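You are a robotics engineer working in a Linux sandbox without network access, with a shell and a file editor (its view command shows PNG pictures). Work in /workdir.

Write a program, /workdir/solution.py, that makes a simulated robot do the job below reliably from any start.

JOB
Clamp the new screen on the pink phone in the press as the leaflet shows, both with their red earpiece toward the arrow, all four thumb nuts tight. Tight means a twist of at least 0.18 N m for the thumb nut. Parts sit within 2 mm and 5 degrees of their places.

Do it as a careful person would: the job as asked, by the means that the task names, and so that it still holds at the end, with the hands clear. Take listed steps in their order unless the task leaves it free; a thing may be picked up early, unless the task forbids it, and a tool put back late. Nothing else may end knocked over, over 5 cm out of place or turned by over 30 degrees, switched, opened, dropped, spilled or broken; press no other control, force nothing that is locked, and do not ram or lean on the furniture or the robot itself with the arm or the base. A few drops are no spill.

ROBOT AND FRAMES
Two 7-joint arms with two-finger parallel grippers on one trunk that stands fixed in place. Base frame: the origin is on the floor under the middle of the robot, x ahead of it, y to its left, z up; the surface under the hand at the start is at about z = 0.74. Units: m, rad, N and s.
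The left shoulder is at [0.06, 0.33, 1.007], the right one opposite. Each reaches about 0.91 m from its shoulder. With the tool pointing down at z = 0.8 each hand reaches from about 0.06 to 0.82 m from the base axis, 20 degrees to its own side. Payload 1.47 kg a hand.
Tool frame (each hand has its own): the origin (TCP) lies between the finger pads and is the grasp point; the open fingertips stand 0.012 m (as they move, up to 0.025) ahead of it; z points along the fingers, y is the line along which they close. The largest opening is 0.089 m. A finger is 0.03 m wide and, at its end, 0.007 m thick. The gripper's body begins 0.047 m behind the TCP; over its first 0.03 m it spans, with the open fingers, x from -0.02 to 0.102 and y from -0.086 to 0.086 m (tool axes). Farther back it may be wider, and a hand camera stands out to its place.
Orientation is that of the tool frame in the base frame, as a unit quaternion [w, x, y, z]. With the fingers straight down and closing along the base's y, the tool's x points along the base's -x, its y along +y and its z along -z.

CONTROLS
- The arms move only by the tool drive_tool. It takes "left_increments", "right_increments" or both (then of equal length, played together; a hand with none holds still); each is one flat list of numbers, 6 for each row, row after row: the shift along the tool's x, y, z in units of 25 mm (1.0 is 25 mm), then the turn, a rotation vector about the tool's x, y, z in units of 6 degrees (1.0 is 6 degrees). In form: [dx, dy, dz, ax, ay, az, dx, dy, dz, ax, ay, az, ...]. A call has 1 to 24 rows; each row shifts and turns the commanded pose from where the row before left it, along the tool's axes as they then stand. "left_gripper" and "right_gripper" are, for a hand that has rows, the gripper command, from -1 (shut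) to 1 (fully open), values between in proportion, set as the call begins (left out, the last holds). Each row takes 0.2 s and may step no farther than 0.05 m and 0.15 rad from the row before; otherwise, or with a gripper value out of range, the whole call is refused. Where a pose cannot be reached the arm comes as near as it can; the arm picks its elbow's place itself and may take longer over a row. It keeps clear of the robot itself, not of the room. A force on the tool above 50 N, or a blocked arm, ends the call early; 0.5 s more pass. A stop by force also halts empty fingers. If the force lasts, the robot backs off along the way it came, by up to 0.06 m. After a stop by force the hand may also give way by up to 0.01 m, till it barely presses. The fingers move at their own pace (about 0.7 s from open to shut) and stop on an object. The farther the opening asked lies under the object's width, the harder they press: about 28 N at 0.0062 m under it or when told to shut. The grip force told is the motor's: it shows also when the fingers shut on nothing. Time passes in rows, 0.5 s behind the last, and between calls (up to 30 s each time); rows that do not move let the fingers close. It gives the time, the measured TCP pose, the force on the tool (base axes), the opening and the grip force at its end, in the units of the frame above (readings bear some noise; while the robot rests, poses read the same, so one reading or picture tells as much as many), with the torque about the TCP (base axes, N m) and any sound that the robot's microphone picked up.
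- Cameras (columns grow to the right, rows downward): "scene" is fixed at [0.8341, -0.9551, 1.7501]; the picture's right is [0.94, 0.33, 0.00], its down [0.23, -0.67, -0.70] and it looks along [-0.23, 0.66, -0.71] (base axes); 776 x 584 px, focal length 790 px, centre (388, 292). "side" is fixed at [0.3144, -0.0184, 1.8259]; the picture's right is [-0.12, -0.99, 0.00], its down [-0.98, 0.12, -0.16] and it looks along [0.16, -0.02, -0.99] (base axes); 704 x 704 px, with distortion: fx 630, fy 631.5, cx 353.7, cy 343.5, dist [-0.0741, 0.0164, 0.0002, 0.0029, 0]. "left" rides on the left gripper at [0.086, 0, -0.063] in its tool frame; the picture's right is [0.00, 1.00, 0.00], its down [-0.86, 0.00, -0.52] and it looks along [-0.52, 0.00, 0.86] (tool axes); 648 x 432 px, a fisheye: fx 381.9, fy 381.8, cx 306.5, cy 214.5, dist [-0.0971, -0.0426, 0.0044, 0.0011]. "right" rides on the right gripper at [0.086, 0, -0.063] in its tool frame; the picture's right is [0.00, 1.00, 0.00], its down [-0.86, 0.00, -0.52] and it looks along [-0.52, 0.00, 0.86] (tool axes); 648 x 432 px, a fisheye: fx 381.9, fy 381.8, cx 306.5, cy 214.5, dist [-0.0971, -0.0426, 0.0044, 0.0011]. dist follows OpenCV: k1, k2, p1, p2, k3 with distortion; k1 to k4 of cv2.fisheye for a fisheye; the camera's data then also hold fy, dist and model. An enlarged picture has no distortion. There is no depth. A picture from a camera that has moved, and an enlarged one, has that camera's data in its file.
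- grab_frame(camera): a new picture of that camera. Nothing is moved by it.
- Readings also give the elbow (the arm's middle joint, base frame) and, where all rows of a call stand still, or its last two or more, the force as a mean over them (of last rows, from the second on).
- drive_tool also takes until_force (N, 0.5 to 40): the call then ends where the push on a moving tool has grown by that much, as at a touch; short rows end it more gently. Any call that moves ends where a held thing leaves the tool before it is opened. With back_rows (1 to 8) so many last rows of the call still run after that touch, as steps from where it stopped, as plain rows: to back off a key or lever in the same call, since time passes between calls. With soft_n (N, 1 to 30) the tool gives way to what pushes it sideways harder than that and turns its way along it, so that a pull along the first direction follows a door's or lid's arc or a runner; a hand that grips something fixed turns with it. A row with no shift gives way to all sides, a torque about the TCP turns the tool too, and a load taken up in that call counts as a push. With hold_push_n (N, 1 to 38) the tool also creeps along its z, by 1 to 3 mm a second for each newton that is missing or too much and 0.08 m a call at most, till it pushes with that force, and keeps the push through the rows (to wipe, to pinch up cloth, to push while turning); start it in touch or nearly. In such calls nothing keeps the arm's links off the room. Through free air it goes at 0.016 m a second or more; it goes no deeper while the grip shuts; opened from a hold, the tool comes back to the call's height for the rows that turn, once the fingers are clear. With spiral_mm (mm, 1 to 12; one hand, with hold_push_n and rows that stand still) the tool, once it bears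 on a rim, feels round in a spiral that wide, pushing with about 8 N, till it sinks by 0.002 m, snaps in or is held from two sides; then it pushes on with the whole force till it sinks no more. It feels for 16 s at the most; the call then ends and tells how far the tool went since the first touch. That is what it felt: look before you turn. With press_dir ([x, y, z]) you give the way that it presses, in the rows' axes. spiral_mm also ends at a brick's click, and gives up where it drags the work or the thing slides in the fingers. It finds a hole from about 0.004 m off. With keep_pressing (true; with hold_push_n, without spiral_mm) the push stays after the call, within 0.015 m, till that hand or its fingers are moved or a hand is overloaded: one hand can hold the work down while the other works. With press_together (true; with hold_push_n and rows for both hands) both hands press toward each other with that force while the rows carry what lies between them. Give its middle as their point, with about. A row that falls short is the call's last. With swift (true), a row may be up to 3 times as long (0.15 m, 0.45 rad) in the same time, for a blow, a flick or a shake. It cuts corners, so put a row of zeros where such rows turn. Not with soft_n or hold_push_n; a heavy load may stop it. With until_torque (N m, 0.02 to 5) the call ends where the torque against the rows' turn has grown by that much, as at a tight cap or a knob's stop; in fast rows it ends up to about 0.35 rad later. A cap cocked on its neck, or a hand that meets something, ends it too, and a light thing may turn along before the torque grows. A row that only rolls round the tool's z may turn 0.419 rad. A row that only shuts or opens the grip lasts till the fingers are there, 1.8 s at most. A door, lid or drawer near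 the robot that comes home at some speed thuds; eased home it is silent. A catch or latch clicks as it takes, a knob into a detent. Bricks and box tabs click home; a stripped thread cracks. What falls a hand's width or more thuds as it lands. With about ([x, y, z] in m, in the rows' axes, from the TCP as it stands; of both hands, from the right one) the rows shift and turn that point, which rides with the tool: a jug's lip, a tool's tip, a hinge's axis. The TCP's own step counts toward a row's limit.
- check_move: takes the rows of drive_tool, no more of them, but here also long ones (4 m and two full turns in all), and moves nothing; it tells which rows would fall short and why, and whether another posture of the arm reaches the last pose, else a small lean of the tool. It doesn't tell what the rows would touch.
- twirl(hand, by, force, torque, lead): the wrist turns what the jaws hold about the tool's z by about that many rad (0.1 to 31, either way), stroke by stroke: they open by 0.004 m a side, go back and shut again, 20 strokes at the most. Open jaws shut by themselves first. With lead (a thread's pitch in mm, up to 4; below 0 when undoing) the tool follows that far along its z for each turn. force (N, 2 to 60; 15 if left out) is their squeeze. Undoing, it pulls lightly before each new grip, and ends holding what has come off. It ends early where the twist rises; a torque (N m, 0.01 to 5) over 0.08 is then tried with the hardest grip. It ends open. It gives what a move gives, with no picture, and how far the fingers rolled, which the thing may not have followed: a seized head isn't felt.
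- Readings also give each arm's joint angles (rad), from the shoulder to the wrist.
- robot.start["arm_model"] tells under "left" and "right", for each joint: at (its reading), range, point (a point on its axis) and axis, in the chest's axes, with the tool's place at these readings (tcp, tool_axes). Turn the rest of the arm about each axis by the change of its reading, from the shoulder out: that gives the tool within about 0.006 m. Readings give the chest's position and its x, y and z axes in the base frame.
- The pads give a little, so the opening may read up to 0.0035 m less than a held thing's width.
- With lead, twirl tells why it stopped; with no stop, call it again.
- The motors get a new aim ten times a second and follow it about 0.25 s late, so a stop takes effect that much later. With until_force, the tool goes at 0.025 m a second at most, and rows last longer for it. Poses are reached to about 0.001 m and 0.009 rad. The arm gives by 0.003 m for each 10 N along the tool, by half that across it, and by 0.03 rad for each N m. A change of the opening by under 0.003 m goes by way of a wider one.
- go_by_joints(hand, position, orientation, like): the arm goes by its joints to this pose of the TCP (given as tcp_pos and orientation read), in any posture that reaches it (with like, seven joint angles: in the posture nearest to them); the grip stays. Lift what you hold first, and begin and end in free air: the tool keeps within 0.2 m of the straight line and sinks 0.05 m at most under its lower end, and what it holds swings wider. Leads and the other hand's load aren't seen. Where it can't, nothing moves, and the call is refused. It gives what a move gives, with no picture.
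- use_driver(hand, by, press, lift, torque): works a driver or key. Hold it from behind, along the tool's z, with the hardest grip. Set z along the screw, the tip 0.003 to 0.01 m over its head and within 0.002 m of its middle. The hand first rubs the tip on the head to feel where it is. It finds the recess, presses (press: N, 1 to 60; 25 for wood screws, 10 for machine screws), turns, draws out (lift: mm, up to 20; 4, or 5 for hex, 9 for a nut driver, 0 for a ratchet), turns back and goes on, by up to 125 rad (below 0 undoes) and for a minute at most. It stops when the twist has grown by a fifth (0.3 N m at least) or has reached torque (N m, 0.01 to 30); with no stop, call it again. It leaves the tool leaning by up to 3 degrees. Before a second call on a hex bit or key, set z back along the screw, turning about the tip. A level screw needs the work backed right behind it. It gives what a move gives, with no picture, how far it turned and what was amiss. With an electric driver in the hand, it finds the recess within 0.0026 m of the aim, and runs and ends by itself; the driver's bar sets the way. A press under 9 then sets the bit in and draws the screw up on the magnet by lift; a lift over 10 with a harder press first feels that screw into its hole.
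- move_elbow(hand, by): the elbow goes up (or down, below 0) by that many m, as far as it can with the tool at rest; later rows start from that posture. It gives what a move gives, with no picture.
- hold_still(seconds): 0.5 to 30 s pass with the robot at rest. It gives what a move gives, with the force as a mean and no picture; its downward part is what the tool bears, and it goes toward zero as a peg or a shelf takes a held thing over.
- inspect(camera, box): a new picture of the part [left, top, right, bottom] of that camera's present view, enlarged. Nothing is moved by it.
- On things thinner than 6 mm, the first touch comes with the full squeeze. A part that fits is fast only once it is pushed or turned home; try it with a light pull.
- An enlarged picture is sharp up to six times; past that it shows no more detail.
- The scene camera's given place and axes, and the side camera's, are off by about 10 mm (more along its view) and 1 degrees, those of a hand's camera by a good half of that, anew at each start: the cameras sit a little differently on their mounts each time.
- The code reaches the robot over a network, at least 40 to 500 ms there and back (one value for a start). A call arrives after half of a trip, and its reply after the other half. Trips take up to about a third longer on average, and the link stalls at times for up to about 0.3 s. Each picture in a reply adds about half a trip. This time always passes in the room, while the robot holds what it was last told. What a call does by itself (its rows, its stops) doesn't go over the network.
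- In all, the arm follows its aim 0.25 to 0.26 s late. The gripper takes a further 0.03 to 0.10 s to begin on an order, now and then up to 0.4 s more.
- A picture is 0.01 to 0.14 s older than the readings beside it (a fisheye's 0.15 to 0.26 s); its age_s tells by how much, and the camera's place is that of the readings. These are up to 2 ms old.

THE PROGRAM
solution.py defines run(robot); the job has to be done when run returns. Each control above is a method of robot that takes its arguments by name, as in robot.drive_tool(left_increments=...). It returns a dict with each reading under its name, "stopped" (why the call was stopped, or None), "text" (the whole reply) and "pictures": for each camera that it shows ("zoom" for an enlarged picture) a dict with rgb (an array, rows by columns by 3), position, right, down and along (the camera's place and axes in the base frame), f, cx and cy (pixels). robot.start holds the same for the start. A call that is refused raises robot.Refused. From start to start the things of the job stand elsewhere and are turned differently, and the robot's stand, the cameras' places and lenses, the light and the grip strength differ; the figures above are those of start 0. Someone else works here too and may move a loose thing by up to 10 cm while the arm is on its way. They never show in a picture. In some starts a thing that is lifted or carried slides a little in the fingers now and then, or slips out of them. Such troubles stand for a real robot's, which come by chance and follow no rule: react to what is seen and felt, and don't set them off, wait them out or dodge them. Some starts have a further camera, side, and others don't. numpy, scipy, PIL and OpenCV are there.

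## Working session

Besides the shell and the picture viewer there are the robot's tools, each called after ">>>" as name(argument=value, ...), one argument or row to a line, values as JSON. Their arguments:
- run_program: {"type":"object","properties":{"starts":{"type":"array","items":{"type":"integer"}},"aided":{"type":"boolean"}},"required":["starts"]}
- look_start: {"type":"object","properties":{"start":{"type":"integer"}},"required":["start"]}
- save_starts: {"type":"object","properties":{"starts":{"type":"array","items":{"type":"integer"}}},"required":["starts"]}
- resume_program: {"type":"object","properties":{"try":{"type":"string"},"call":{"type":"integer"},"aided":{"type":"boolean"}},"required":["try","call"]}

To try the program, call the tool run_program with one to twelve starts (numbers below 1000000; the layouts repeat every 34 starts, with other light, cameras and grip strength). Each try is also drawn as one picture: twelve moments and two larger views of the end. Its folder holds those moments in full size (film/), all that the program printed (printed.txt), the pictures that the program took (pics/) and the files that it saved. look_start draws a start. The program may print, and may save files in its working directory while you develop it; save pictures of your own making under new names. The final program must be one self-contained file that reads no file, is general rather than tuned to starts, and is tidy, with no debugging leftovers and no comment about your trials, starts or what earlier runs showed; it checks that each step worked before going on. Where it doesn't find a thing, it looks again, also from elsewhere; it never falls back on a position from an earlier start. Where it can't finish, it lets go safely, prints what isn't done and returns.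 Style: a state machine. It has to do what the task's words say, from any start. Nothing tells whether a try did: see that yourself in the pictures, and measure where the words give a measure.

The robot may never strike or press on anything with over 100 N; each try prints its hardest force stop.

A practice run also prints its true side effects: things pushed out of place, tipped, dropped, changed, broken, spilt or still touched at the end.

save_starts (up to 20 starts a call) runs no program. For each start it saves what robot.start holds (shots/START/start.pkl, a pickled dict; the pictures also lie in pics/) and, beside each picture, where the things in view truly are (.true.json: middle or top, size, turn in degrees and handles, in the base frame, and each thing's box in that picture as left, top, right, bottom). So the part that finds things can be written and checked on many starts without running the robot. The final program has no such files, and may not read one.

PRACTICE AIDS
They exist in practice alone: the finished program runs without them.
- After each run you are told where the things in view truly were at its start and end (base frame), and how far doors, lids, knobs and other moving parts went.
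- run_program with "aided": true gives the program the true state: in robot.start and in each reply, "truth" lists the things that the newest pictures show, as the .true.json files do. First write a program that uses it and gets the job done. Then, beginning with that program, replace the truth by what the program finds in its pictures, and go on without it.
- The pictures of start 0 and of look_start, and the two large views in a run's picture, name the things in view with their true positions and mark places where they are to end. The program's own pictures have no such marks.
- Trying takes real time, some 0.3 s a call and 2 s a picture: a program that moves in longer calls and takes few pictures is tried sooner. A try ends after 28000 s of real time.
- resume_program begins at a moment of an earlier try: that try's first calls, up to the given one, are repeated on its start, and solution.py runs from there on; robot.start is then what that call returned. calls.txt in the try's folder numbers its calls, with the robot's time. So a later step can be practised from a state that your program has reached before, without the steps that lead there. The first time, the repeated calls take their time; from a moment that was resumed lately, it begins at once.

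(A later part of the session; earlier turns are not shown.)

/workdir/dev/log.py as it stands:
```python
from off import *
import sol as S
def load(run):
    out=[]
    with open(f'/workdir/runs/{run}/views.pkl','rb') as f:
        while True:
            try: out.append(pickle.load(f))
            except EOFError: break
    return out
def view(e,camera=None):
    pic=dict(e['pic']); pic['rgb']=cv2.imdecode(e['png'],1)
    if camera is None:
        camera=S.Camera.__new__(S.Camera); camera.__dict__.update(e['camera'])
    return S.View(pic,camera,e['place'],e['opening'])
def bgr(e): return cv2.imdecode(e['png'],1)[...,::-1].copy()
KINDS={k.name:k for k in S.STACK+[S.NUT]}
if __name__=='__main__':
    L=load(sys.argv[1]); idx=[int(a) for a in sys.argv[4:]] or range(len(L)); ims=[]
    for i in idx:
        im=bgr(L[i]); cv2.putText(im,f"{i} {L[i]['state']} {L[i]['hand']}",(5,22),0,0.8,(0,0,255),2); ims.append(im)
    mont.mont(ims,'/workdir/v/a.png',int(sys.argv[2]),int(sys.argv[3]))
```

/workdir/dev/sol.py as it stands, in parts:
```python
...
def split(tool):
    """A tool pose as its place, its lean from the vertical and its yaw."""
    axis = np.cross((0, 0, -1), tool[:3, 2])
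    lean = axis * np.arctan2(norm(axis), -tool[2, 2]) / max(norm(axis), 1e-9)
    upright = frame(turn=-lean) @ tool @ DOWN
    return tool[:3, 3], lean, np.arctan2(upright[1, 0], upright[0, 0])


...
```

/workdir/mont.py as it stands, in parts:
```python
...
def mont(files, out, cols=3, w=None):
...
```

```bash
cd /workdir && f() { cut -c1-235 runs/$1/trace.txt | grep -v "settle [0-4] calls\|NEXT_PART\|in place\|   tool \[" ; }; f 013_start11 | awk '/FIND pink/{p=1} /FIND new screen/{p=0} p' ; echo ......; f 013_start11 | awk '/FIND thumb/{p=1} p' | head -150 | grep -v "twirl.*strokes: [5-9]"
```

```text
[c92 152s/152s] FIND pink phone left
   found [724.93 305.32 752.82] y92.9 t0.1
[c92 157s/152s] APPROACH pink phone left
   measure #30 [724.8  305.57 753.33] y93.1 t0.3 share 0.80 err [-0.2  -0.45  0.33] truth y-87.0 t0 
   grasp left [724.8  305.47 776.23] y-86.9 t0.3 in part [ 0.   0.  22.9] y-180.0 t0.0 stretch 0.590
[c97 172s/163s] GRASP pink phone left
   measure #31 [724.8  305.67 752.93] y93.1 t0.4 share 0.78 err [-0.21 -0.35 -0.07] truth y-87.0 t0 
[c106 184s/177s] CARRY pink phone left
   measure #32 [724.59 305.32 778.27] y92.9 t0.5 share 0.77 err [-0.39  0.29  0.27] truth y-87.0 t0 hold [-0.6   0.04 23.23] y179.9 t0.2
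[c108 188s/178s] SEAT pink phone left
      call 109 drive_tool {} ['stopped in row 10 (left hand): the held thing left the tool; the commanded pose is now the measured one'] [0.631, 0.0938, 0.8089] F [0.6, -0.1, -1.0] T [0.02, -0.01, -0.01] w 0.0002
SEAT: the pink phone has left the fingers
[c109 191s/183s] RECOVER pink phone left
[c113 194s/187s] FIND pink phone left
   found [634.85 155.67 772.81] y94.9 t0.4
[c113 203s/187s] APPROACH pink phone left
   measure #35 [634.38 155.53 773.45] y95.0 t0.1 share 0.83 err [-0.62 -0.48  0.45] truth y-85.0 t0 
   grasp left [633.05 170.42 796.38] y-85.0 t0.1 in part [15.   0.  22.9] y180.0 t0.0 stretch 0.520
[c118 220s/199s] GRASP pink phone left
   measure #36 [634.5  155.7  773.16] y95.0 t0.3 share 0.79 err [-0.49 -0.32  0.16] truth y-85.0 t0 
[c126 229s/212s] CARRY pink phone left
   measure #37 [634.44 154.9  797.46] y95.1 t3.6 share 0.79 err [-0.55 -0.35  0.45] truth y-85.0 t3 hold [14.72  0.03 24.76] y-179.9 t3.7
[c128 234s/213s] SEAT pink phone left
   measure #38 [627.86  94.68 783.68] y90.0 t0.4 share 0.79 err [-0.11 -0.33  0.68] truth y-90.0 t0 hold [14.71  0.04 24.78] y-179.9 t3.7
   measure #39 [629.8   94.62 774.67] y90.0 t0.1 share 0.82 err [-0.21 -0.38  0.67] truth y-90.0 t0 hold [14.69  0.04 24.84] y-179.9 t3.8
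      call 137 drive_tool {'until_force': 5} ['TOUCH'] [0.6305, 0.1112, 0.7813] F [-0.7, 0.7, -0.4] T [0.06, 0.03, -0.05] w 0.058
   lower gap 0.4 [630.52  94.96 757.45] y89.9 t0.2 F [-0.7, 0.7, -0.4]
[c139 251s/228s] CHECK pink phone left
   measure #40 [630.35  95.06 757.47] y90.0 t0.1 share 0.86 err [0.35 0.06 0.47] truth y-90.0 t0 
   miss [ 0.31 -0.55  0.44] y0.0 t0.1
......
[c235 417s/367s] FIND thumb nut right
   found [ 755.76 -218.88  745.03] y1.0 t1.9
[c235 417s/367s] APPROACH thumb nut right
   measure #63 [ 755.54 -218.41  746.41] y0.9 t1.5 share 0.88 err [-0.26 -0.44  0.9 ] truth y-161.0 t0 
   measure #65 [ 755.29 -218.17  746.55] y1.9 t3.2 share 0.88 err [-0.38 -0.43  1.04] truth y-161.0 t0 
   grasp right [ 753.39 -217.07  775.  ] y-30.0 t6.0 in part [-1.91  1.1  28.44] y-30.0 t6.0 stretch 0.607
[c245 437s/383s] GRASP thumb nut right
   measure #66 [ 755.64 -218.37  746.48] y1.4 t1.8 share 0.88 err [-0.14 -0.45  0.98] truth y-161.0 t0 
[c254 446s/398s] CARRY thumb nut right
   measure #67 [ 753.77 -217.59  777.13] y4.0 t1.1 share 0.81 err [-0.09  0.46  0.63] truth y-161.0 t1 hold [-0.29  0.18 28.69] y-34.0 t6.6
[c256 449s/400s] SEAT thumb nut right
   measure #68 [674.06  43.23 802.99] y61.7 t0.8 share 0.82 err [0.13 0.15 0.49] truth y-102.0 t1 hold [-0.12  0.16 28.57] y-36.1 t6.5
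   settle 7 calls [-0.14 -0.44 -0.55] [3.41 4.57 5.57] 
   measure #69 [674.2   42.54 792.4 ] y63.9 t0.5 share 0.83 err [ 0.23 -0.41  0.9 ] truth y-102.0 t1 hold [ 0.18  0.19 28.58] y-39.7 t6.5
      call 269 drive_tool {'until_force': 4} ['TOUCH'] [0.6714, 0.0418, 0.8189] F [-0.4, -0.3, -0.4] T [-0.04, 0.04, 0.0] w 0.0258
   lower gap 0.5 [674.44  43.07 790.5 ] y63.9 t0.4 F [-0.4, -0.3, -0.4]
[c269 463s/414s] START_NUT thumb nut right
      call 270 drive_tool {'hold_push_n': 5} [] [0.6714, 0.0418, 0.8189] F [-1.6, -0.1, 2.3] T [-0.02, 0.06, -0.02] w 0.0258
      call 271 drive_tool {'hold_push_n': 4} [] [0.6715, 0.0421, 0.8182] F [-0.7, -0.9, 2.3] T [-0.26, -0.02, 0.02] w 0.0244
      call 272 drive_tool {'until_force': 3} ['TOUCH'] [0.6715, 0.0422, 0.8182] F [1.4, 0.5, -0.6] T [-0.13, -0.01, 0.0] w 0.0244
[c272 466s/418s] RUN_DOWN thumb nut right
      call 273 twirl {'by': 31.0, 'torque': 0.06} ['fingers rolled: 7.156', 'strokes: 10'] [0.6725, 0.0421, 0.8196] F [-0.7, 0.2, 0.0] T [-0.01, -0.05, 0.0] w 0.0368
[c276 541s/542s] CHECK thumb nut right
   measure #70 [673.65  42.63 787.42] y62.2 t2.4 share 0.86 err [-0.03 -0.38  0.91] truth y19.0 t0 
   miss [-0.15  0.05 -2.61] y2.2 t2.4
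[c278 543s/543s] REGRIP_NUT thumb nut right
[c287 551s/560s] START_NUT thumb nut left
      call 288 drive_tool {'hold_push_n': 5} [] [0.6734, 0.043, 0.8169] F [-1.9, 0.9, 3.3] T [-0.03, 0.04, 0.0] w 0.0259
      call 289 drive_tool {'hold_push_n': 4} [] [0.6737, 0.0432, 0.8168] F [-2.1, 0.3, 3.1] T [-0.02, 0.09, 0.02] w 0.0259
      call 290 drive_tool {'until_force': 3} ['TOUCH'] [0.6737, 0.0432, 0.8168] F [0.0, 0.2, 0.3] T [-0.04, -0.01, -0.02] w 0.0259
[c290 554s/564s] RUN_DOWN thumb nut left
[c293 594s/627s] CHECK thumb nut left
   measure #71 [673.78  42.64 785.  ] y96.6 t1.9 share 0.87 err [-0.3  -0.59  0.5 ] truth y125.0 t0 
   miss [-0.1  -0.01 -5.03] y6.7 t1.9
[c295 597s/628s] FIND thumb nut left
   found [ 841.19 -211.18  735.42] y2.1 t0.7
[c295 597s/628s] APPROACH thumb nut left
   measure #73 [ 840.95 -212.82  739.55] y4.7 t0.2 share 0.89 err [-0.04 -0.79  0.05] truth y-97.0 t0 
   grasp right [ 842.18 -212.6   769.75] y10.0 t20.0 in part [ 1.23  0.22 30.2 ] y10.0 t20.0 stretch 0.636
[c301 612s/642s] GRASP thumb nut right
   measure #74 [ 840.78 -212.77  740.4 ] y5.0 t0.9 share 0.84 err [-0.12 -0.82  0.9 ] truth y-97.0 t0 
[c311 622s/660s] CARRY thumb nut right
   measure #75 [ 829.72 -214.69  780.74] y-1.6 t1.4 share 0.72 err [-0.09 -0.68 -0.76] truth y-101.0 t0 hold [-11.49   0.14  28.12] y12.7 t21.5
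[c313 630s/661s] SET_ASIDE thumb nut right
      call 315 drive_tool {'until_force': 4} ['TOUCH'] [0.5007, 0.0011, 0.7707] F [-0.4, 0.2, 0.5] T [0.02, 0.04, -0.02] w 0.0241
   lower gap 0.3 [500.84   0.81 740.32] y89.7 t0.6 F [-0.4, 0.2, 0.5]
[c317 643s/677s] APPROACH thumb nut right
   measure #77 [500.55  -0.12 740.39] y2.4 t0.9 share 0.91 err [-0.35 -0.05  0.89] truth y-11.0 t0 
   grasp right [500.55  -0.12 768.98] y40.0 t0.0 in part [ 0.    0.   28.58] y40.0 t0.0 stretch 0.475
[c322 651s/683s] GRASP thumb nut right
   measure #78 [500.78   0.07 740.53] y2.3 t0.6 share 0.91 err [-0.15  0.08  1.03] truth y-11.0 t0 
[c330 660s/696s] CARRY thumb nut right
   measure #79 [499.54  -0.03 764.65] y3.6 t0.7 share 0.93 err [-0.45  0.06  0.15] truth y-11.0 t1 hold [-0.28  0.18 29.25] y36.5 t0.5
[c332 662s/697s] SEAT thumb nut right
      call 333 drive_tool {} ['stopped in row 7 (right hand): the held thing left the tool; the commanded pose is now the measured one'] [0.5633, 0.1115, 0.8317] F [-1.0, -0.2, -0.5] T [-0.01, -0.08, 0.01] w 0.0001
SEAT: the thumb nut has left the fingers
[c333 664s/700s] RECOVER thumb nut right
[c337 667s/704s] FIND thumb nut right
   found [482.68  53.86 733.61] y4.2 t0.4
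[c337 667s/704s] APPROACH thumb nut right
   measure #82 [483.78  54.47 736.66] y5.2 t3.0 share 0.72 err [ 0.16  0.4  -2.85] truth y111.0 t180 
   grasp left [483.78  54.47 765.61] y-30.0 t0.0 in part [ 0.    0.   28.95] y-30.0 t0.0 stretch 0.430
[c343 682s/718s] GRASP thumb nut left
   measure #83 [471.33  60.9  722.02] y-5.4 t15.5 share 0.76 err [-14.43   7.87 -17.75] truth y111.0 t180 
GRASP: the thumb nut has been moved
[c348 687s/728s] RECOVER thumb nut left
[c352 690s/732s] FIND thumb nut left
   found [485.11  54.25 734.96] y-3.2 t7.5
[c352 690s/732s] APPROACH thumb nut left
   measure #86 [484.34  54.28 736.62] y4.3 t0.9 share 0.75 err [ 0.45  0.26 -2.88] truth y111.0 t180 
   grasp right [484.34  54.28 765.61] y-10.0 t0.0 in part [ 0.    0.   28.99] y-10.0 t0.0 stretch 0.497
[c358 702s/746s] GRASP thumb nut right
   measure #87 [483.53  54.21 735.89] y5.0 t2.2 share 0.76 err [-0.18  0.22 -3.61] truth y111.0 t180 
[c367 710s/760s] CARRY thumb nut right
   measure #88 [484.16  54.75 758.99] y1.5 t2.7 share 0.73 err [-0.49 -0.31 -4.52] truth y111.0 t180 hold [-1.01  0.1  31.12] y-11.4 t2.4
[c369 719s/761s] SEAT thumb nut right
   measure #89 [587.16 146.29 804.06] y61.0 t0.4 share 0.77 err [ 0.16  0.35 -4.44] truth y169.0 t177 hold [-0.31  0.07 30.55] y-12.8 t2.8
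   measure #90 [585.91 146.82 793.08] y59.4 t0.7 share 0.77 err [-0.16 -0.11 -3.42] truth y167.0 t177 hold [-0.06  0.15 30.35] y-12.4 t2.6
   lower gap -1.6 [585.97 147.3  788.39] y59.3 t0.8 F [0.3, 0.0, 0.1]
[c378 733s/776s] START_NUT thumb nut right
      call 379 drive_tool {'hold_push_n': 5} [] [0.5848, 0.1463, 0.8164] F [-0.6, 0.6, 0.1] T [0.01, -0.02, 0.01] w 0.0253
      call 380 drive_tool {'hold_push_n': 4} [] [0.5854, 0.1467, 0.8101] F [-1.9, -2.1, 3.3] T [-0.07, 0.17, 0.0] w 0.024
      call 381 drive_tool {'until_force': 3} ['TOUCH'] [0.5853, 0.1466, 0.8097] F [0.3, -0.5, 1.0] T [-0.01, -0.02, 0.01] w 0.024
[c381 737s/779s] RUN_DOWN thumb nut right
      call 382 twirl {'by': 0.5, 'torque': 0.06} ['fingers rolled: 0.506', 'strokes: 1'] [0.5855, 0.1461, 0.8089] F [-0.2, 0.3, 1.1] T [-0.02, -0.03, 0.01] w 0.0379
[c384 747s/786s] CHECK thumb nut right
   measure #91 [586.3  146.78 780.38] y3.9 t2.5 share 0.74 err [-0.37 -0.22 -3.13] truth y91.0 t180 
   miss [ 0.25 -0.41 -9.65] y-56.1 t2.5
[c386 752s/788s] FIND thumb nut right
   found [ 439.32 -120.73  747.55] y4.4 t6.5
[c386 752s/788s] APPROACH thumb nut right
   measure #93 [ 430.75 -129.97  740.3 ] y3.8 t2.1 share 0.86 err [-0.01 -0.1   0.79] truth y-67.0 t0 
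   grasp left [ 430.75 -129.97  768.88] y-50.0 t0.0 in part [ 0.    0.   28.58] y-50.0 t0.0 stretch 0.515
[c393 762s/806s] GRASP thumb nut left
   measure #94 [ 431.44 -130.57  740.55] y-4.8 t0.2 share 0.93 err [ 0.45 -0.55  1.05] truth y-67.0 t0 
[c401 769s/818s] CARRY thumb nut left
   measure #95 [ 429.73 -129.45  764.32] y0.4 t0.5 share 0.81 err [-0.23  0.5  -0.18] truth y-73.0 t0 hold [-1.15  0.06 29.28] y-50.6 t0.5
[c403 772s/820s] SEAT thumb nut left
   measure #96 [672.76 146.35 802.36] y30.2 t0.6 share 0.80 err [ 0.83 -0.64  0.86] truth y-43.0 t0 hold [ 0.08  0.05 28.24] y-50.8 t0.8
   measure #97 [673.73 146.29 792.38] y28.7 t0.1 share 0.81 err [-0.26 -0.7   0.88] truth y-43.0 t1 hold [ 0.4   0.06 28.62] y-49.6 t0.4
      call 413 drive_tool {'until_force': 4} ['TOUCH'] [0.6739, 0.1468, 0.819] F [0.2, 0.4, 0.5] T [0.02, 0.02, 0.02] w 0.0241
   lower gap 0.4 [674.55 146.61 790.39] y28.8 t0.1 F [0.2, 0.4, 0.5]
[c413 785s/833s] START_NUT thumb nut left
      call 414 drive_tool {'hold_push_n': 5} [] [0.6739, 0.1468, 0.819] F [-1.5, 1.3, 2.3] T [0.0, 0.08, -0.04] w 0.0241
      call 415 drive_tool {'hold_push_n': 4} [] [0.6739, 0.1468, 0.8188] F [-2.2, 0.4, 3.7] T [0.01, 0.07, 0.0] w 0.0241
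      call 416 drive_tool {'until_force': 3} ['TOUCH'] [0.6739, 0.1468, 0.8188] F [-0.9, -0.8, 0.0] T [-0.01, 0.02, 0.02] w 0.0241
[c416 788s/837s] RUN_DOWN thumb nut left
[c420 869s/964s] CHECK thumb nut left
   measure #98 [673.86 147.02 784.72] y31.1 t0.3 share 0.94 err [-0.17  0.02  0.22] truth y168.0 t0 
   miss [ 0.18  0.23 -5.31] y1.1 t0.3
[c422 872s/965s] FIND thumb nut left
   found [ 582.65 -307.65  743.29] y0.0 t2.6
[c422 873s/965s] APPROACH thumb nut left
   measure #100 [ 583.14 -306.52  745.51] y-2.7 t40.9 share 0.94 err [ 0.35 -0.42  0.18] truth y-60.0 t41 
   measure #102 [ 582.83 -306.01  745.13] y3.2 t42.2 share 0.87 err [-0.04 -0.05 -0.32] truth y-60.0 t41 
   measure #104 [ 583.01 -306.99  744.83] y-147.6 t39.8 share 0.94 err [ 0.2  -0.78 -0.41] truth y-60.0 t41 
   measure #106 [ 582.68 -306.27  745.23] y3.6 t42.0 share 0.88 err [-0.08 -0.29 -0.2 ] truth y-60.0 t41 
   grasp right [ 583.45 -323.67  769.92] y-85.8 t36.0 in part [ 0.03  3.6  29.99] y-90.0 t6.0 stretch 0.474
[c446 939s/1020s] GRASP thumb nut right
   measure #107 [ 582.74 -306.21  745.34] y6.0 t42.6 share 0.85 err [-0.09 -0.29 -0.14] truth y-60.0 t41 
[c454 948s/1037s] CARRY thumb nut right
   measure #108 [ 584.14 -333.7   790.35] y-117.7 t43.4 share 0.76 err [-0.58 -0.85 -0.2 ] truth y-58.0 t41 hold [ 1.04  0.04 29.99] y24.8 t7.3
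[c456 955s/1038s] SET_ASIDE thumb nut right
      call 459 drive_tool {'until_force': 4} ['TOUCH'] [0.4618, -0.1849, 0.7702] F [-0.4, -0.7, -0.5] T [0.0, -0.01, 0.0] w 0.024
   lower gap 0.6 [ 459.73 -180.37  740.61] y89.9 t0.3 F [-0.4, -0.7, -0.5]
[c461 969s/1057s] APPROACH thumb nut right
   measure #110 [ 459.46 -180.75  740.5 ] y-2.6 t3.1 share 0.89 err [-0.15 -0.64  0.99] truth y136.0 t0 
   grasp right [ 459.46 -180.75  769.08] y20.0 t0.0 in part [ 0.    0.   28.58] y20.0 t0.0 stretch 0.351
[c466 975s/1064s] GRASP thumb nut right
   measure #111 [ 460.19 -180.56  740.66] y-0.7 t1.0 share 0.90 err [ 0.31 -0.51  1.16] truth y136.0 t0 
[c475 984s/1077s] CARRY thumb nut right
   measure #112 [ 460.84 -180.07  765.45] y-3.5 t0.2 share 0.81 err [-0.13 -0.08 -0.05] truth y132.0 t0 hold [ 0.47  0.04 28.64] y23.8 t0.5
[c477 986s/1078s] SEAT thumb nut right
   measure #113 [585.15  42.35 804.33] y0.9 t1.6 share 0.77 err [ 0.36 -0.62  0.82] truth y136.0 t1 hold [ 0.39  0.05 28.48] y22.8 t1.8
   measure #114 [585.75  43.01 793.04] y-1.2 t0.6 share 0.73 err [-0.18 -0.03  0.54] truth y135.0 t2 hold [ 0.53 -0.03 28.39] y24.0 t2.2
      call 485 drive_tool {'until_force': 4} ['TOUCH'] [0.585, 0.0427, 0.8182] F [-0.7, -0.3, -0.5] T [0.0, 0.02, -0.02] w 0.024
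   lower gap -0.2 [586.41  42.9  789.85] y-1.2 t0.7 F [-0.7, -0.3, -0.5]
[c485 999s/1089s] START_NUT thumb nut right
      call 486 drive_tool {'hold_push_n': 5} [] [0.585, 0.0427, 0.8182] F [-1.4, -1.1, 2.9] T [-0.02, 0.09, 0.02] w 0.024
      call 487 drive_tool {'hold_push_n': 4} [] [0.5849, 0.0431, 0.818] F [-0.6, -0.9, 2.9] T [-0.18, 0.13, 0.02] w 0.024
      call 488 drive_tool {'until_force': 3} ['TOUCH'] [0.5849, 0.0431, 0.818] F [0.7, 1.3, 0.2] T [-0.16, 0.06, -0.02] w 0.024
[c488 1002s/1093s] RUN_DOWN thumb nut right
[c492 1088s/1224s] CHECK thumb nut right
   measure #115 [585.97  42.57 785.26] y2.2 t0.8 share 0.87 err [ 0.05 -0.37  0.76] truth y120.0 t0 
```

```bash
cd /workdir && f() { cut -c1-215 runs/$1/trace.txt | grep -v "settle [0-4] calls\|NEXT_PART\|in place\|   tool \[" ; }; f 013_start16 | awk '/FIND new screen/{p=1} /FIND yellow/{p=0} p' ; echo ......; f 013_start16 | awk '/FIND thumb/{p=1} p' | grep -v "RECOVER\|hold_push_n\|until_force" | head -150
```

```text
[c125 219s/228s] FIND new screen left
   found [530.57 329.29 752.11] y102.0 t0.5
[c125 220s/228s] APPROACH new screen left
   measure #37 [533.58 328.96 753.07] y102.0 t0.1 share 0.54 err [-0.42 -0.04  0.57] truth y-78.0 t0 
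   grasp left [533.56 328.97 774.47] y-78.0 t0.1 in part [ 0.   0.  21.4] y-180.0 t0.0 stretch 0.398
[c130 234s/237s] GRASP new screen left
   measure #38 [533.41 329.3  752.79] y102.0 t0.1 share 0.54 err [-0.59  0.3   0.29] truth y-78.0 t0 
[c140 247s/258s] CARRY new screen left
   measure #39 [534.73 329.54 778.79] y102.0 t0.1 share 0.74 err [-0.27 -0.46  0.29] truth y-78.0 t0 hold [ 0.15  0.3  21.01] y180.0 t0.4
[c142 252s/259s] SEAT new screen left
      call 143 drive_tool {} ['stopped in row 9 (left hand): the held thing left the tool; the commanded pose is now the measured one'] [0.6216, 0.1861, 0.8255] F [-1.3, -1.7, -0.1] T [0.14, -0.07, 0.02] w 0.0
SEAT: the new screen has left the fingers
[c143 254s/263s] RECOVER new screen left
[c147 258s/268s] FIND new screen left
   found [626.86 208.58 750.12] y96.6 t5.0
[c147 261s/268s] APPROACH new screen left
   measure #42 [626.34 208.52 750.8 ] y96.8 t4.9 share 0.81 err [-0.66 -0.36  0.3 ] truth y-83.0 t5 
   grasp left [626.34 210.34 772.12] y-83.2 t4.9 in part [ 0.   0.  21.4] y-180.0 t0.0 stretch 0.499
[c152 273s/278s] GRASP new screen left
   measure #43 [626.41 208.44 750.51] y96.8 t4.9 share 0.80 err [-0.59 -0.43  0.01] truth y-83.0 t5 
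[c162 282s/295s] CARRY new screen left
   measure #44 [625.73 209.88 779.88] y97.0 t5.2 share 0.72 err [-0.26  0.01 -0.63] truth y-83.0 t5 hold [ 0.11  0.32 21.11] y-179.7 t0.7
[c164 287s/296s] SEAT new screen left
   measure #45 [680.21  94.91 783.43] y89.6 t0.5 share 0.74 err [ 0.21 -0.07 -0.07] truth y-90.0 t0 hold [ 0.17  0.34 21.07] y-179.7 t0.7
   settle 6 calls [ 0.23 -0.04 -0.6 ] [-3.13  0.06  0.72] 
   measure #46 [680.02  95.09 774.52] y89.9 t0.2 share 0.77 err [0.01 0.09 0.02] truth y-90.0 t0 hold [ 0.16  0.34 21.08] y-179.7 t0.7
   lower gap -0.4 [679.63  95.29 764.62] y90.0 t0.2 F [0.1, -0.1, 2.8]
[c178 307s/317s] CHECK new screen left
   measure #47 [679.59  95.12 764.85] y90.0 t0.1 share 0.66 err [-0.41  0.12  0.35] truth y-90.0 t0 
   miss [ 0.28  0.4  -0.19] y0.1 t0.1
......
[c250 423s/438s] FIND thumb nut right
   found [ 611.56 -163.43  744.74] y-3.4 t1.0
[c250 424s/438s] APPROACH thumb nut right
   measure #64 [ 612.64 -163.8   746.3 ] y7.3 t1.3 share 0.90 err [-0.2   0.15  0.8 ] truth y12.0 t0 
   grasp right [ 612.64 -163.8   774.88] y20.0 t0.0 in part [ 0.    0.   28.58] y20.0 t0.0 stretch 0.501
[c255 433s/447s] GRASP thumb nut right
GRASP: the thumb nut is not where it was expected
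[c264 443s/462s] FIND thumb nut right
   found [ 636.6  -245.26  744.37] y0.4 t0.3
[c264 443s/462s] APPROACH thumb nut right
   measure #68 [ 636.76 -244.95  746.56] y2.9 t1.5 share 0.90 err [-0.04  0.05  1.06] truth y20.0 t0 
   grasp right [ 636.76 -244.95  775.14] y10.0 t0.0 in part [ 0.    0.   28.58] y10.0 t0.0 stretch 0.507
[c269 450s/468s] GRASP thumb nut right
   measure #69 [ 637.28 -244.7   746.46] y3.4 t0.5 share 0.91 err [0.34 0.28 0.96] truth y20.0 t0 
[c279 460s/486s] CARRY thumb nut right
   measure #70 [ 635.8  -244.97  770.23] y1.6 t1.7 share 0.89 err [-0.03 -0.11 -0.27] truth y21.0 t1 hold [-0.64  0.08 29.16] y8.5 t1.7
[c281 463s/487s] SEAT thumb nut right
   measure #71 [637.79  44.15 804.23] y30.1 t0.8 share 0.89 err [0.68 0.17 0.73] truth y49.0 t1 hold [ 0.24  0.24 28.5 ] y8.4 t0.9
   settle 10 calls [-0.1   0.33  0.38] [-2.38 -3.31 -0.68] 
   measure #72 [636.69  44.14 793.29] y34.1 t0.9 share 0.81 err [0.74 0.24 0.79] truth y60.0 t1 hold [ 1.43  0.23 28.54] y4.1 t1.8
   measure #73 [636.6   43.69 793.06] y31.3 t1.7 share 0.79 err [ 0.42 -0.44  0.55] truth y56.0 t2 hold [ 2.31  0.24 28.63] y2.5 t0.2
[c302 489s/513s] CARRY thumb nut right
   measure #74 [636.63  43.56 793.11] y30.9 t1.7 share 0.81 err [ 0.44 -0.56  0.61] truth y56.0 t2 hold [ 2.32  0.28 28.57] y3.0 t0.1
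[c304 492s/516s] SET_ASIDE thumb nut right
   lower gap 2.9 [560.55  40.83 742.93] y89.8 t0.0 F [-0.3, -0.9, 0.4]
[c308 500s/529s] APPROACH thumb nut right
   measure #76 [560.07  39.69 740.16] y8.0 t0.4 share 0.93 err [ 0.1  -0.34  0.66] truth y115.0 t0 
   grasp left [560.07  39.69 768.74] y-30.0 t0.0 in part [ 0.    0.   28.58] y-30.0 t0.0 stretch 0.502
[c314 511s/543s] GRASP thumb nut left
   measure #77 [560.21  39.67 740.3 ] y-1.4 t0.5 share 0.92 err [ 0.25 -0.39  0.8 ] truth y115.0 t0 
[c322 520s/558s] CARRY thumb nut left
   measure #78 [559.33  40.9  764.29] y-2.0 t0.5 share 0.89 err [-0.61 -0.1  -0.21] truth y115.0 t0 hold [-0.23  0.36 31.01] y-28.1 t0.7
[c324 523s/559s] SEAT thumb nut left
   measure #79 [725.07 145.6  802.82] y1.1 t0.8 share 0.88 err [ 0.17 -0.38  0.32] truth y117.0 t0 hold [ 0.42  0.45 30.38] y-29.3 t1.2
   measure #80 [724.72 146.72 793.06] y-0.7 t0.4 share 0.88 err [ 0.67 -0.27  0.55] truth y116.0 t1 hold [ 0.82  0.33 30.07] y-28.7 t0.9
   lower gap 0.3 [724.79 146.44 790.35] y-0.8 t0.3 F [-2.1, -1.6, -0.6]
[c332 536s/572s] START_NUT thumb nut left
[c335 539s/576s] RUN_DOWN thumb nut left
      call 336 twirl {'by': 31.0, 'torque': 0.06} ['fingers rolled: 17.802', 'strokes: 7'] [0.7234, 0.1475, 0.8176] F [0.5, 0.0, -0.7] T [-0.03, 0.01, 0.02] w 0.0372
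      call 337 twirl {'by': 15.498882128052102, 'torque': 0.06} ['fingers rolled: 15.499', 'strokes: 6'] [0.7238, 0.1478, 0.8153] F [0.8, 0.0, -0.5] T [0.01, -0.02, 0.02] w 0.0372
[c339 627s/709s] CHECK thumb nut left
   measure #81 [723.97 147.46 784.43] y-7.5 t0.4 share 0.94 err [-0.08  0.45 -0.07] truth y-21.0 t0 
   miss [-0.21  0.77 -5.6 ] y-7.3 t0.4
[c341 629s/710s] FIND thumb nut left
   found [ 738.44 -356.57  739.15] y0.3 t1.9
[c341 630s/710s] APPROACH thumb nut left
   measure #83 [ 738.35 -356.29  740.43] y2.8 t0.3 share 0.94 err [ 0.37 -0.26  0.93] truth y-11.0 t0 
   grasp right [ 738.35 -356.29  769.02] y-0.0 t0.0 in part [ 0.    0.   28.58] y-0.0 t0.0 stretch 0.603
[c348 642s/727s] GRASP thumb nut right
   measure #84 [ 738.9  -356.23  740.35] y2.3 t0.3 share 0.91 err [ 0.94 -0.24  0.85] truth y-11.0 t0 
[c359 653s/745s] CARRY thumb nut right
   measure #85 [ 738.33 -357.61  764.41] y2.0 t0.8 share 0.89 err [-0.6  -0.54 -0.09] truth y-11.0 t1 hold [-0.09  0.27 29.29] y-1.9 t0.4
[c361 656s/746s] SEAT thumb nut right
      call 362 drive_tool {} ['stopped in row 8 (right hand): the held thing left the tool; the commanded pose is now the measured one'] [0.7115, -0.2426, 0.8331] F [-0.1, 1.8, -0.3] T [-0.19, 0.02, 0.01] w 0.0001
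SEAT: the thumb nut has left the fingers
[c366 661s/754s] FIND thumb nut right
   found [ 651.41 -384.05  739.66] y1.7 t1.2
[c366 662s/754s] APPROACH thumb nut right
   measure #88 [ 651.81 -384.64  740.71] y1.9 t0.3 share 0.93 err [-0.15 -0.63  1.21] truth y-41.0 t0 
   grasp right [ 651.81 -384.64  769.29] y-10.0 t0.0 in part [ 0.    0.   28.58] y-10.0 t0.0 stretch 0.518
[c371 668s/761s] GRASP thumb nut right
   measure #89 [ 651.86 -384.71  740.44] y1.5 t0.5 share 0.89 err [-0.07 -0.7   0.94] truth y-41.0 t0 
[c379 678s/776s] CARRY thumb nut right
   measure #90 [ 651.44 -385.16  765.14] y2.1 t0.8 share 0.81 err [-0.5  -0.08  0.64] truth y-41.0 t1 hold [ 0.42  0.27 29.16] y-12.1 t0.4
[c381 680s/778s] SEAT thumb nut right
   measure #91 [635.72  43.39 805.83] y60.4 t0.9 share 0.86 err [ 0.73 -0.5   0.33] truth y17.0 t1 hold [ 0.51  0.45 28.97] y-13.0 t1.5
   settle 6 calls [-0.26 -0.37 -0.09] [-1.   -2.27  4.49] 
   measure #92 [637.21  43.97 793.06] y66.0 t2.2 share 0.84 err [0.45 0.14 0.56] truth y26.0 t2 hold [ 2.07  0.36 28.79] y-19.0 t3.4
[c392 695s/793s] CARRY thumb nut right
   measure #93 [637.2   43.96 793.07] y65.6 t2.3 share 0.85 err [0.45 0.13 0.57] truth y26.0 t2 hold [ 2.05  0.36 28.77] y-18.6 t3.5
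[c394 699s/796s] SET_ASIDE thumb nut right
   lower gap 0.4 [549.7  111.09 740.4 ] y89.7 t0.1 F [0.2, -0.2, 0.6]
[c398 705s/806s] APPROACH thumb nut right
   measure #95 [548.92 110.87 740.7 ] y3.7 t0.3 share 0.93 err [-0.05 -0.13  1.2 ] truth y50.0 t0 
   grasp right [548.92 110.87 769.28] y40.0 t0.0 in part [ 0.    0.   28.58] y40.0 t0.0 stretch 0.582
[c403 715s/813s] GRASP thumb nut right
   measure #96 [549.13 111.11 740.53] y4.0 t0.6 share 0.92 err [0.19 0.16 1.03] truth y50.0 t0 
[c411 723s/828s] CARRY thumb nut right
   measure #97 [548.53 109.87 765.47] y3.4 t1.0 share 0.90 err [-0.47 -1.01 -0.04] truth y50.0 t1 hold [-0.55  0.37 28.44] y36.6 t0.8
[c413 727s/829s] SEAT thumb nut right
   measure #98 [636.28  45.18 803.34] y3.7 t0.7 share 0.90 err [ 0.23  0.11 -0.16] truth y47.0 t1 hold [ 0.09  0.34 27.96] y32.9 t0.8
   settle 7 calls [-0.16 -0.03  0.9 ] [-3.34 -1.94 -1.39] 
   measure #99 [636.03  43.61 793.92] y-1.4 t0.4 share 0.88 err [1.03 0.56 0.42] truth y43.0 t0 hold [ 0.44  0.34 27.67] y34.2 t0.8
   lower gap 0.2 [636.52  43.02 790.22] y-1.6 t0.4 F [-0.7, -0.6, 0.7]
[c426 742s/847s] START_NUT thumb nut right
[c429 746s/851s] RUN_DOWN thumb nut right
      call 430 twirl {'by': 31.0, 'torque': 0.06} ['fingers rolled: 17.977', 'strokes: 7'] [0.6357, 0.0428, 0.8158] F [1.5, 0.0, 0.1] T [0.01, 0.0, 0.01] w 0.0371
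      call 431 twirl {'by': 13.995736036776329, 'torque': 0.06} ['fingers rolled: 13.998', 'strokes: 6'] [0.6363, 0.0426, 0.8141] F [-0.3, 0.3, -0.4] T [0.04, 0.02, 0.01] w 0.0371
[c433 828s/980s] CHECK thumb nut right
   measure #100 [636.1   42.69 784.84] y-3.6 t0.4 share 0.90 err [ 0.13 -0.35  0.34] truth y-18.0 t0 
   miss [ 0.28 -0.3  -5.19] y-3.4 t0.4
[c435 831s/981s] FIND thumb nut right
   found [ 729.46 -416.85  736.65] y2.1 t2.2
[c435 831s/981s] APPROACH thumb nut right
   measure #102 [ 739.69 -408.84  749.27] y-140.2 t69.6 share 0.61 err [-0.36 -0.44 -0.11] truth y110.0 t90 
APPROACH: the thumb nut is no longer there
[c447 854s/1010s] FIND thumb nut right
   found [ 730.22 -413.62  741.71] y-5.2 t2.6
[c447 854s/1010s] APPROACH thumb nut right
   measure #106 [ 735.3  -410.19  742.77] y-17.5 t32.4 share 0.64 err [-1.88 -0.64 -2.9 ] truth y110.0 t90 
   measure #108 [ 741.76 -409.42  751.01] y-69.0 t89.9 share 0.74 err [ 0.73 -0.05 -1.01] truth y110.0 t90 
APPROACH: the thumb nut lies where no grasp fits
[c461 898s/1042s] FIND thumb nut right
   found [ 732.46 -412.09  737.71] y-5.7 t5.5
[c461 898s/1042s] APPROACH thumb nut right
   measure #111 [ 736.98 -412.45  743.32] y-123.8 t33.2 share 0.66 err [-1.09 -0.99 -2.41] truth y110.0 t90 
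APPROACH: the thumb nut is no longer there
[c473 927s/1067s] FIND thumb nut right
   found [ 733.22 -413.07  737.19] y-1.7 t5.0
[c473 928s/1067s] APPROACH thumb nut right
   measure #115 [ 735.55 -409.7   742.64] y-17.5 t34.8 share 0.66 err [-1.83 -0.33 -3.2 ] truth y110.0 t90 
APPROACH: the thumb nut is no longer there
[c485 952s/1092s] FIND thumb nut right
   found [ 731.17 -412.69  740.15] y-5.1 t2.0
[c485 952s/1092s] APPROACH thumb nut right
   measure #119 [ 735.04 -409.32  742.44] y-172.6 t34.0 share 0.63 err [-2.02 -0.2  -3.35] truth y110.0 t90 
APPROACH: the thumb nut is no longer there
[c497 977s/1118s] FIND thumb nut right
   found [ 732.35 -411.61  736.58] y-5.9 t4.4
[c497 978s/1118s] APPROACH thumb nut right
   measure #123 [ 737.85 -413.65  742.85] y-1.1 t38.0 share 0.66 err [-0.77 -1.59 -3.25] truth y110.0 t90 
   measure #125 [ 742.18 -409.72  748.87] y-78.7 t89.8 share 0.59 err [ 1.14 -0.31 -3.11] truth y110.0 t90 
APPROACH: the thumb nut lies where no grasp fits
[c511 1010s/1151s] FIND thumb nut right
   found [ 732.36 -413.71  738.51] y-4.4 t3.6
[c511 1010s/1151s] APPROACH thumb nut right
   measure #128 [ 735.04 -410.15  741.43] y2.5 t32.5 share 0.65 err [-2.14 -0.62 -4.24] truth y110.0 t90 
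APPROACH: the thumb nut is no longer there
[c523 1032s/1176s] FIND thumb nut right
   found [ 730.6  -413.01  740.83] y-6.5 t2.5
[c523 1032s/1176s] APPROACH thumb nut right
   measure #132 [ 736.26 -409.09  743.06] y-19.6 t38.9 share 0.66 err [-1.37 -0.09 -3.11] truth y110.0 t90 
   measure #134 [ 742.55 -408.87  746.04] y129.9 t89.5 share 0.57 err [ 1.51  0.54 -5.9 ] truth y110.0 t90 
APPROACH: the thumb nut lies where no grasp fits
[c537 1062s/1209s] FIND thumb nut right
   found [ 729.5  -413.92  744.65] y-5.4 t3.9
[c537 1062s/1209s] APPROACH thumb nut right
   measure #137 [ 736.48 -409.22  744.06] y-30.8 t39.2 share 0.67 err [-1.24 -0.16 -2.13] truth y110.0 t90 
   measure #139 [ 733.15 -412.    717.36] y-0.7 t63.5 share 0.60 err [  5.72   1.34 -31.29] truth y110.0 t90 
APPROACH: the thumb nut lies where no grasp fits
[c551 1092s/1241s] FIND thumb nut right
   found [ 731.05 -411.43  739.97] y-5.5 t6.2
[c551 1093s/1241s] APPROACH thumb nut right
   measure #142 [ 736.69 -408.74  744.1 ] y-33.6 t41.5 share 0.70 err [-1.03 -0.03 -2.28] truth y110.0 t90 
   measure #144 [ 741.38 -409.91  752.21] y-158.3 t88.1 share 0.88 err [ 0.36 -0.52  0.46] truth y110.0 t90 
APPROACH: the thumb nut lies where no grasp fits
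[c565 1121s/1274s] FIND thumb nut right
   found [ 730.6  -412.14  741.67] y-4.0 t6.9
[c565 1122s/1274s] APPROACH thumb nut right
   measure #147 [ 737.59 -409.13  746.13] y163.5 t54.4 share 0.61 err [-1.31 -0.76 -1.51] truth y110.0 t90 
```

```bash
cd /workdir/dev && cat > t_show.py <<'EOF'
from log import *
ims=[]
for spec in sys.argv[3:]:
    run,idx=spec.split(':'); L=load(run)
    for i in idx.split(','):
        i=int(i); im=bgr(L[i]); im=cv2.resize(im,(640,int(640*im.shape[0]/im.shape[1]))); cv2.putText(im,f"{run[4:]} {i} {L[i]['state']}",(5,22),0,0.8,(0,0,255),2); ims.append(im)
mont.mont(ims,'/workdir/v/a.png',int(sys.argv[1]),int(sys.argv[2]))
EOF
python3 t_show.py 4 480 013_start11:82,83,88,91 013_start16:102,106,108,144,139,134 013_start1:69,102
```

```text
(no output)
```

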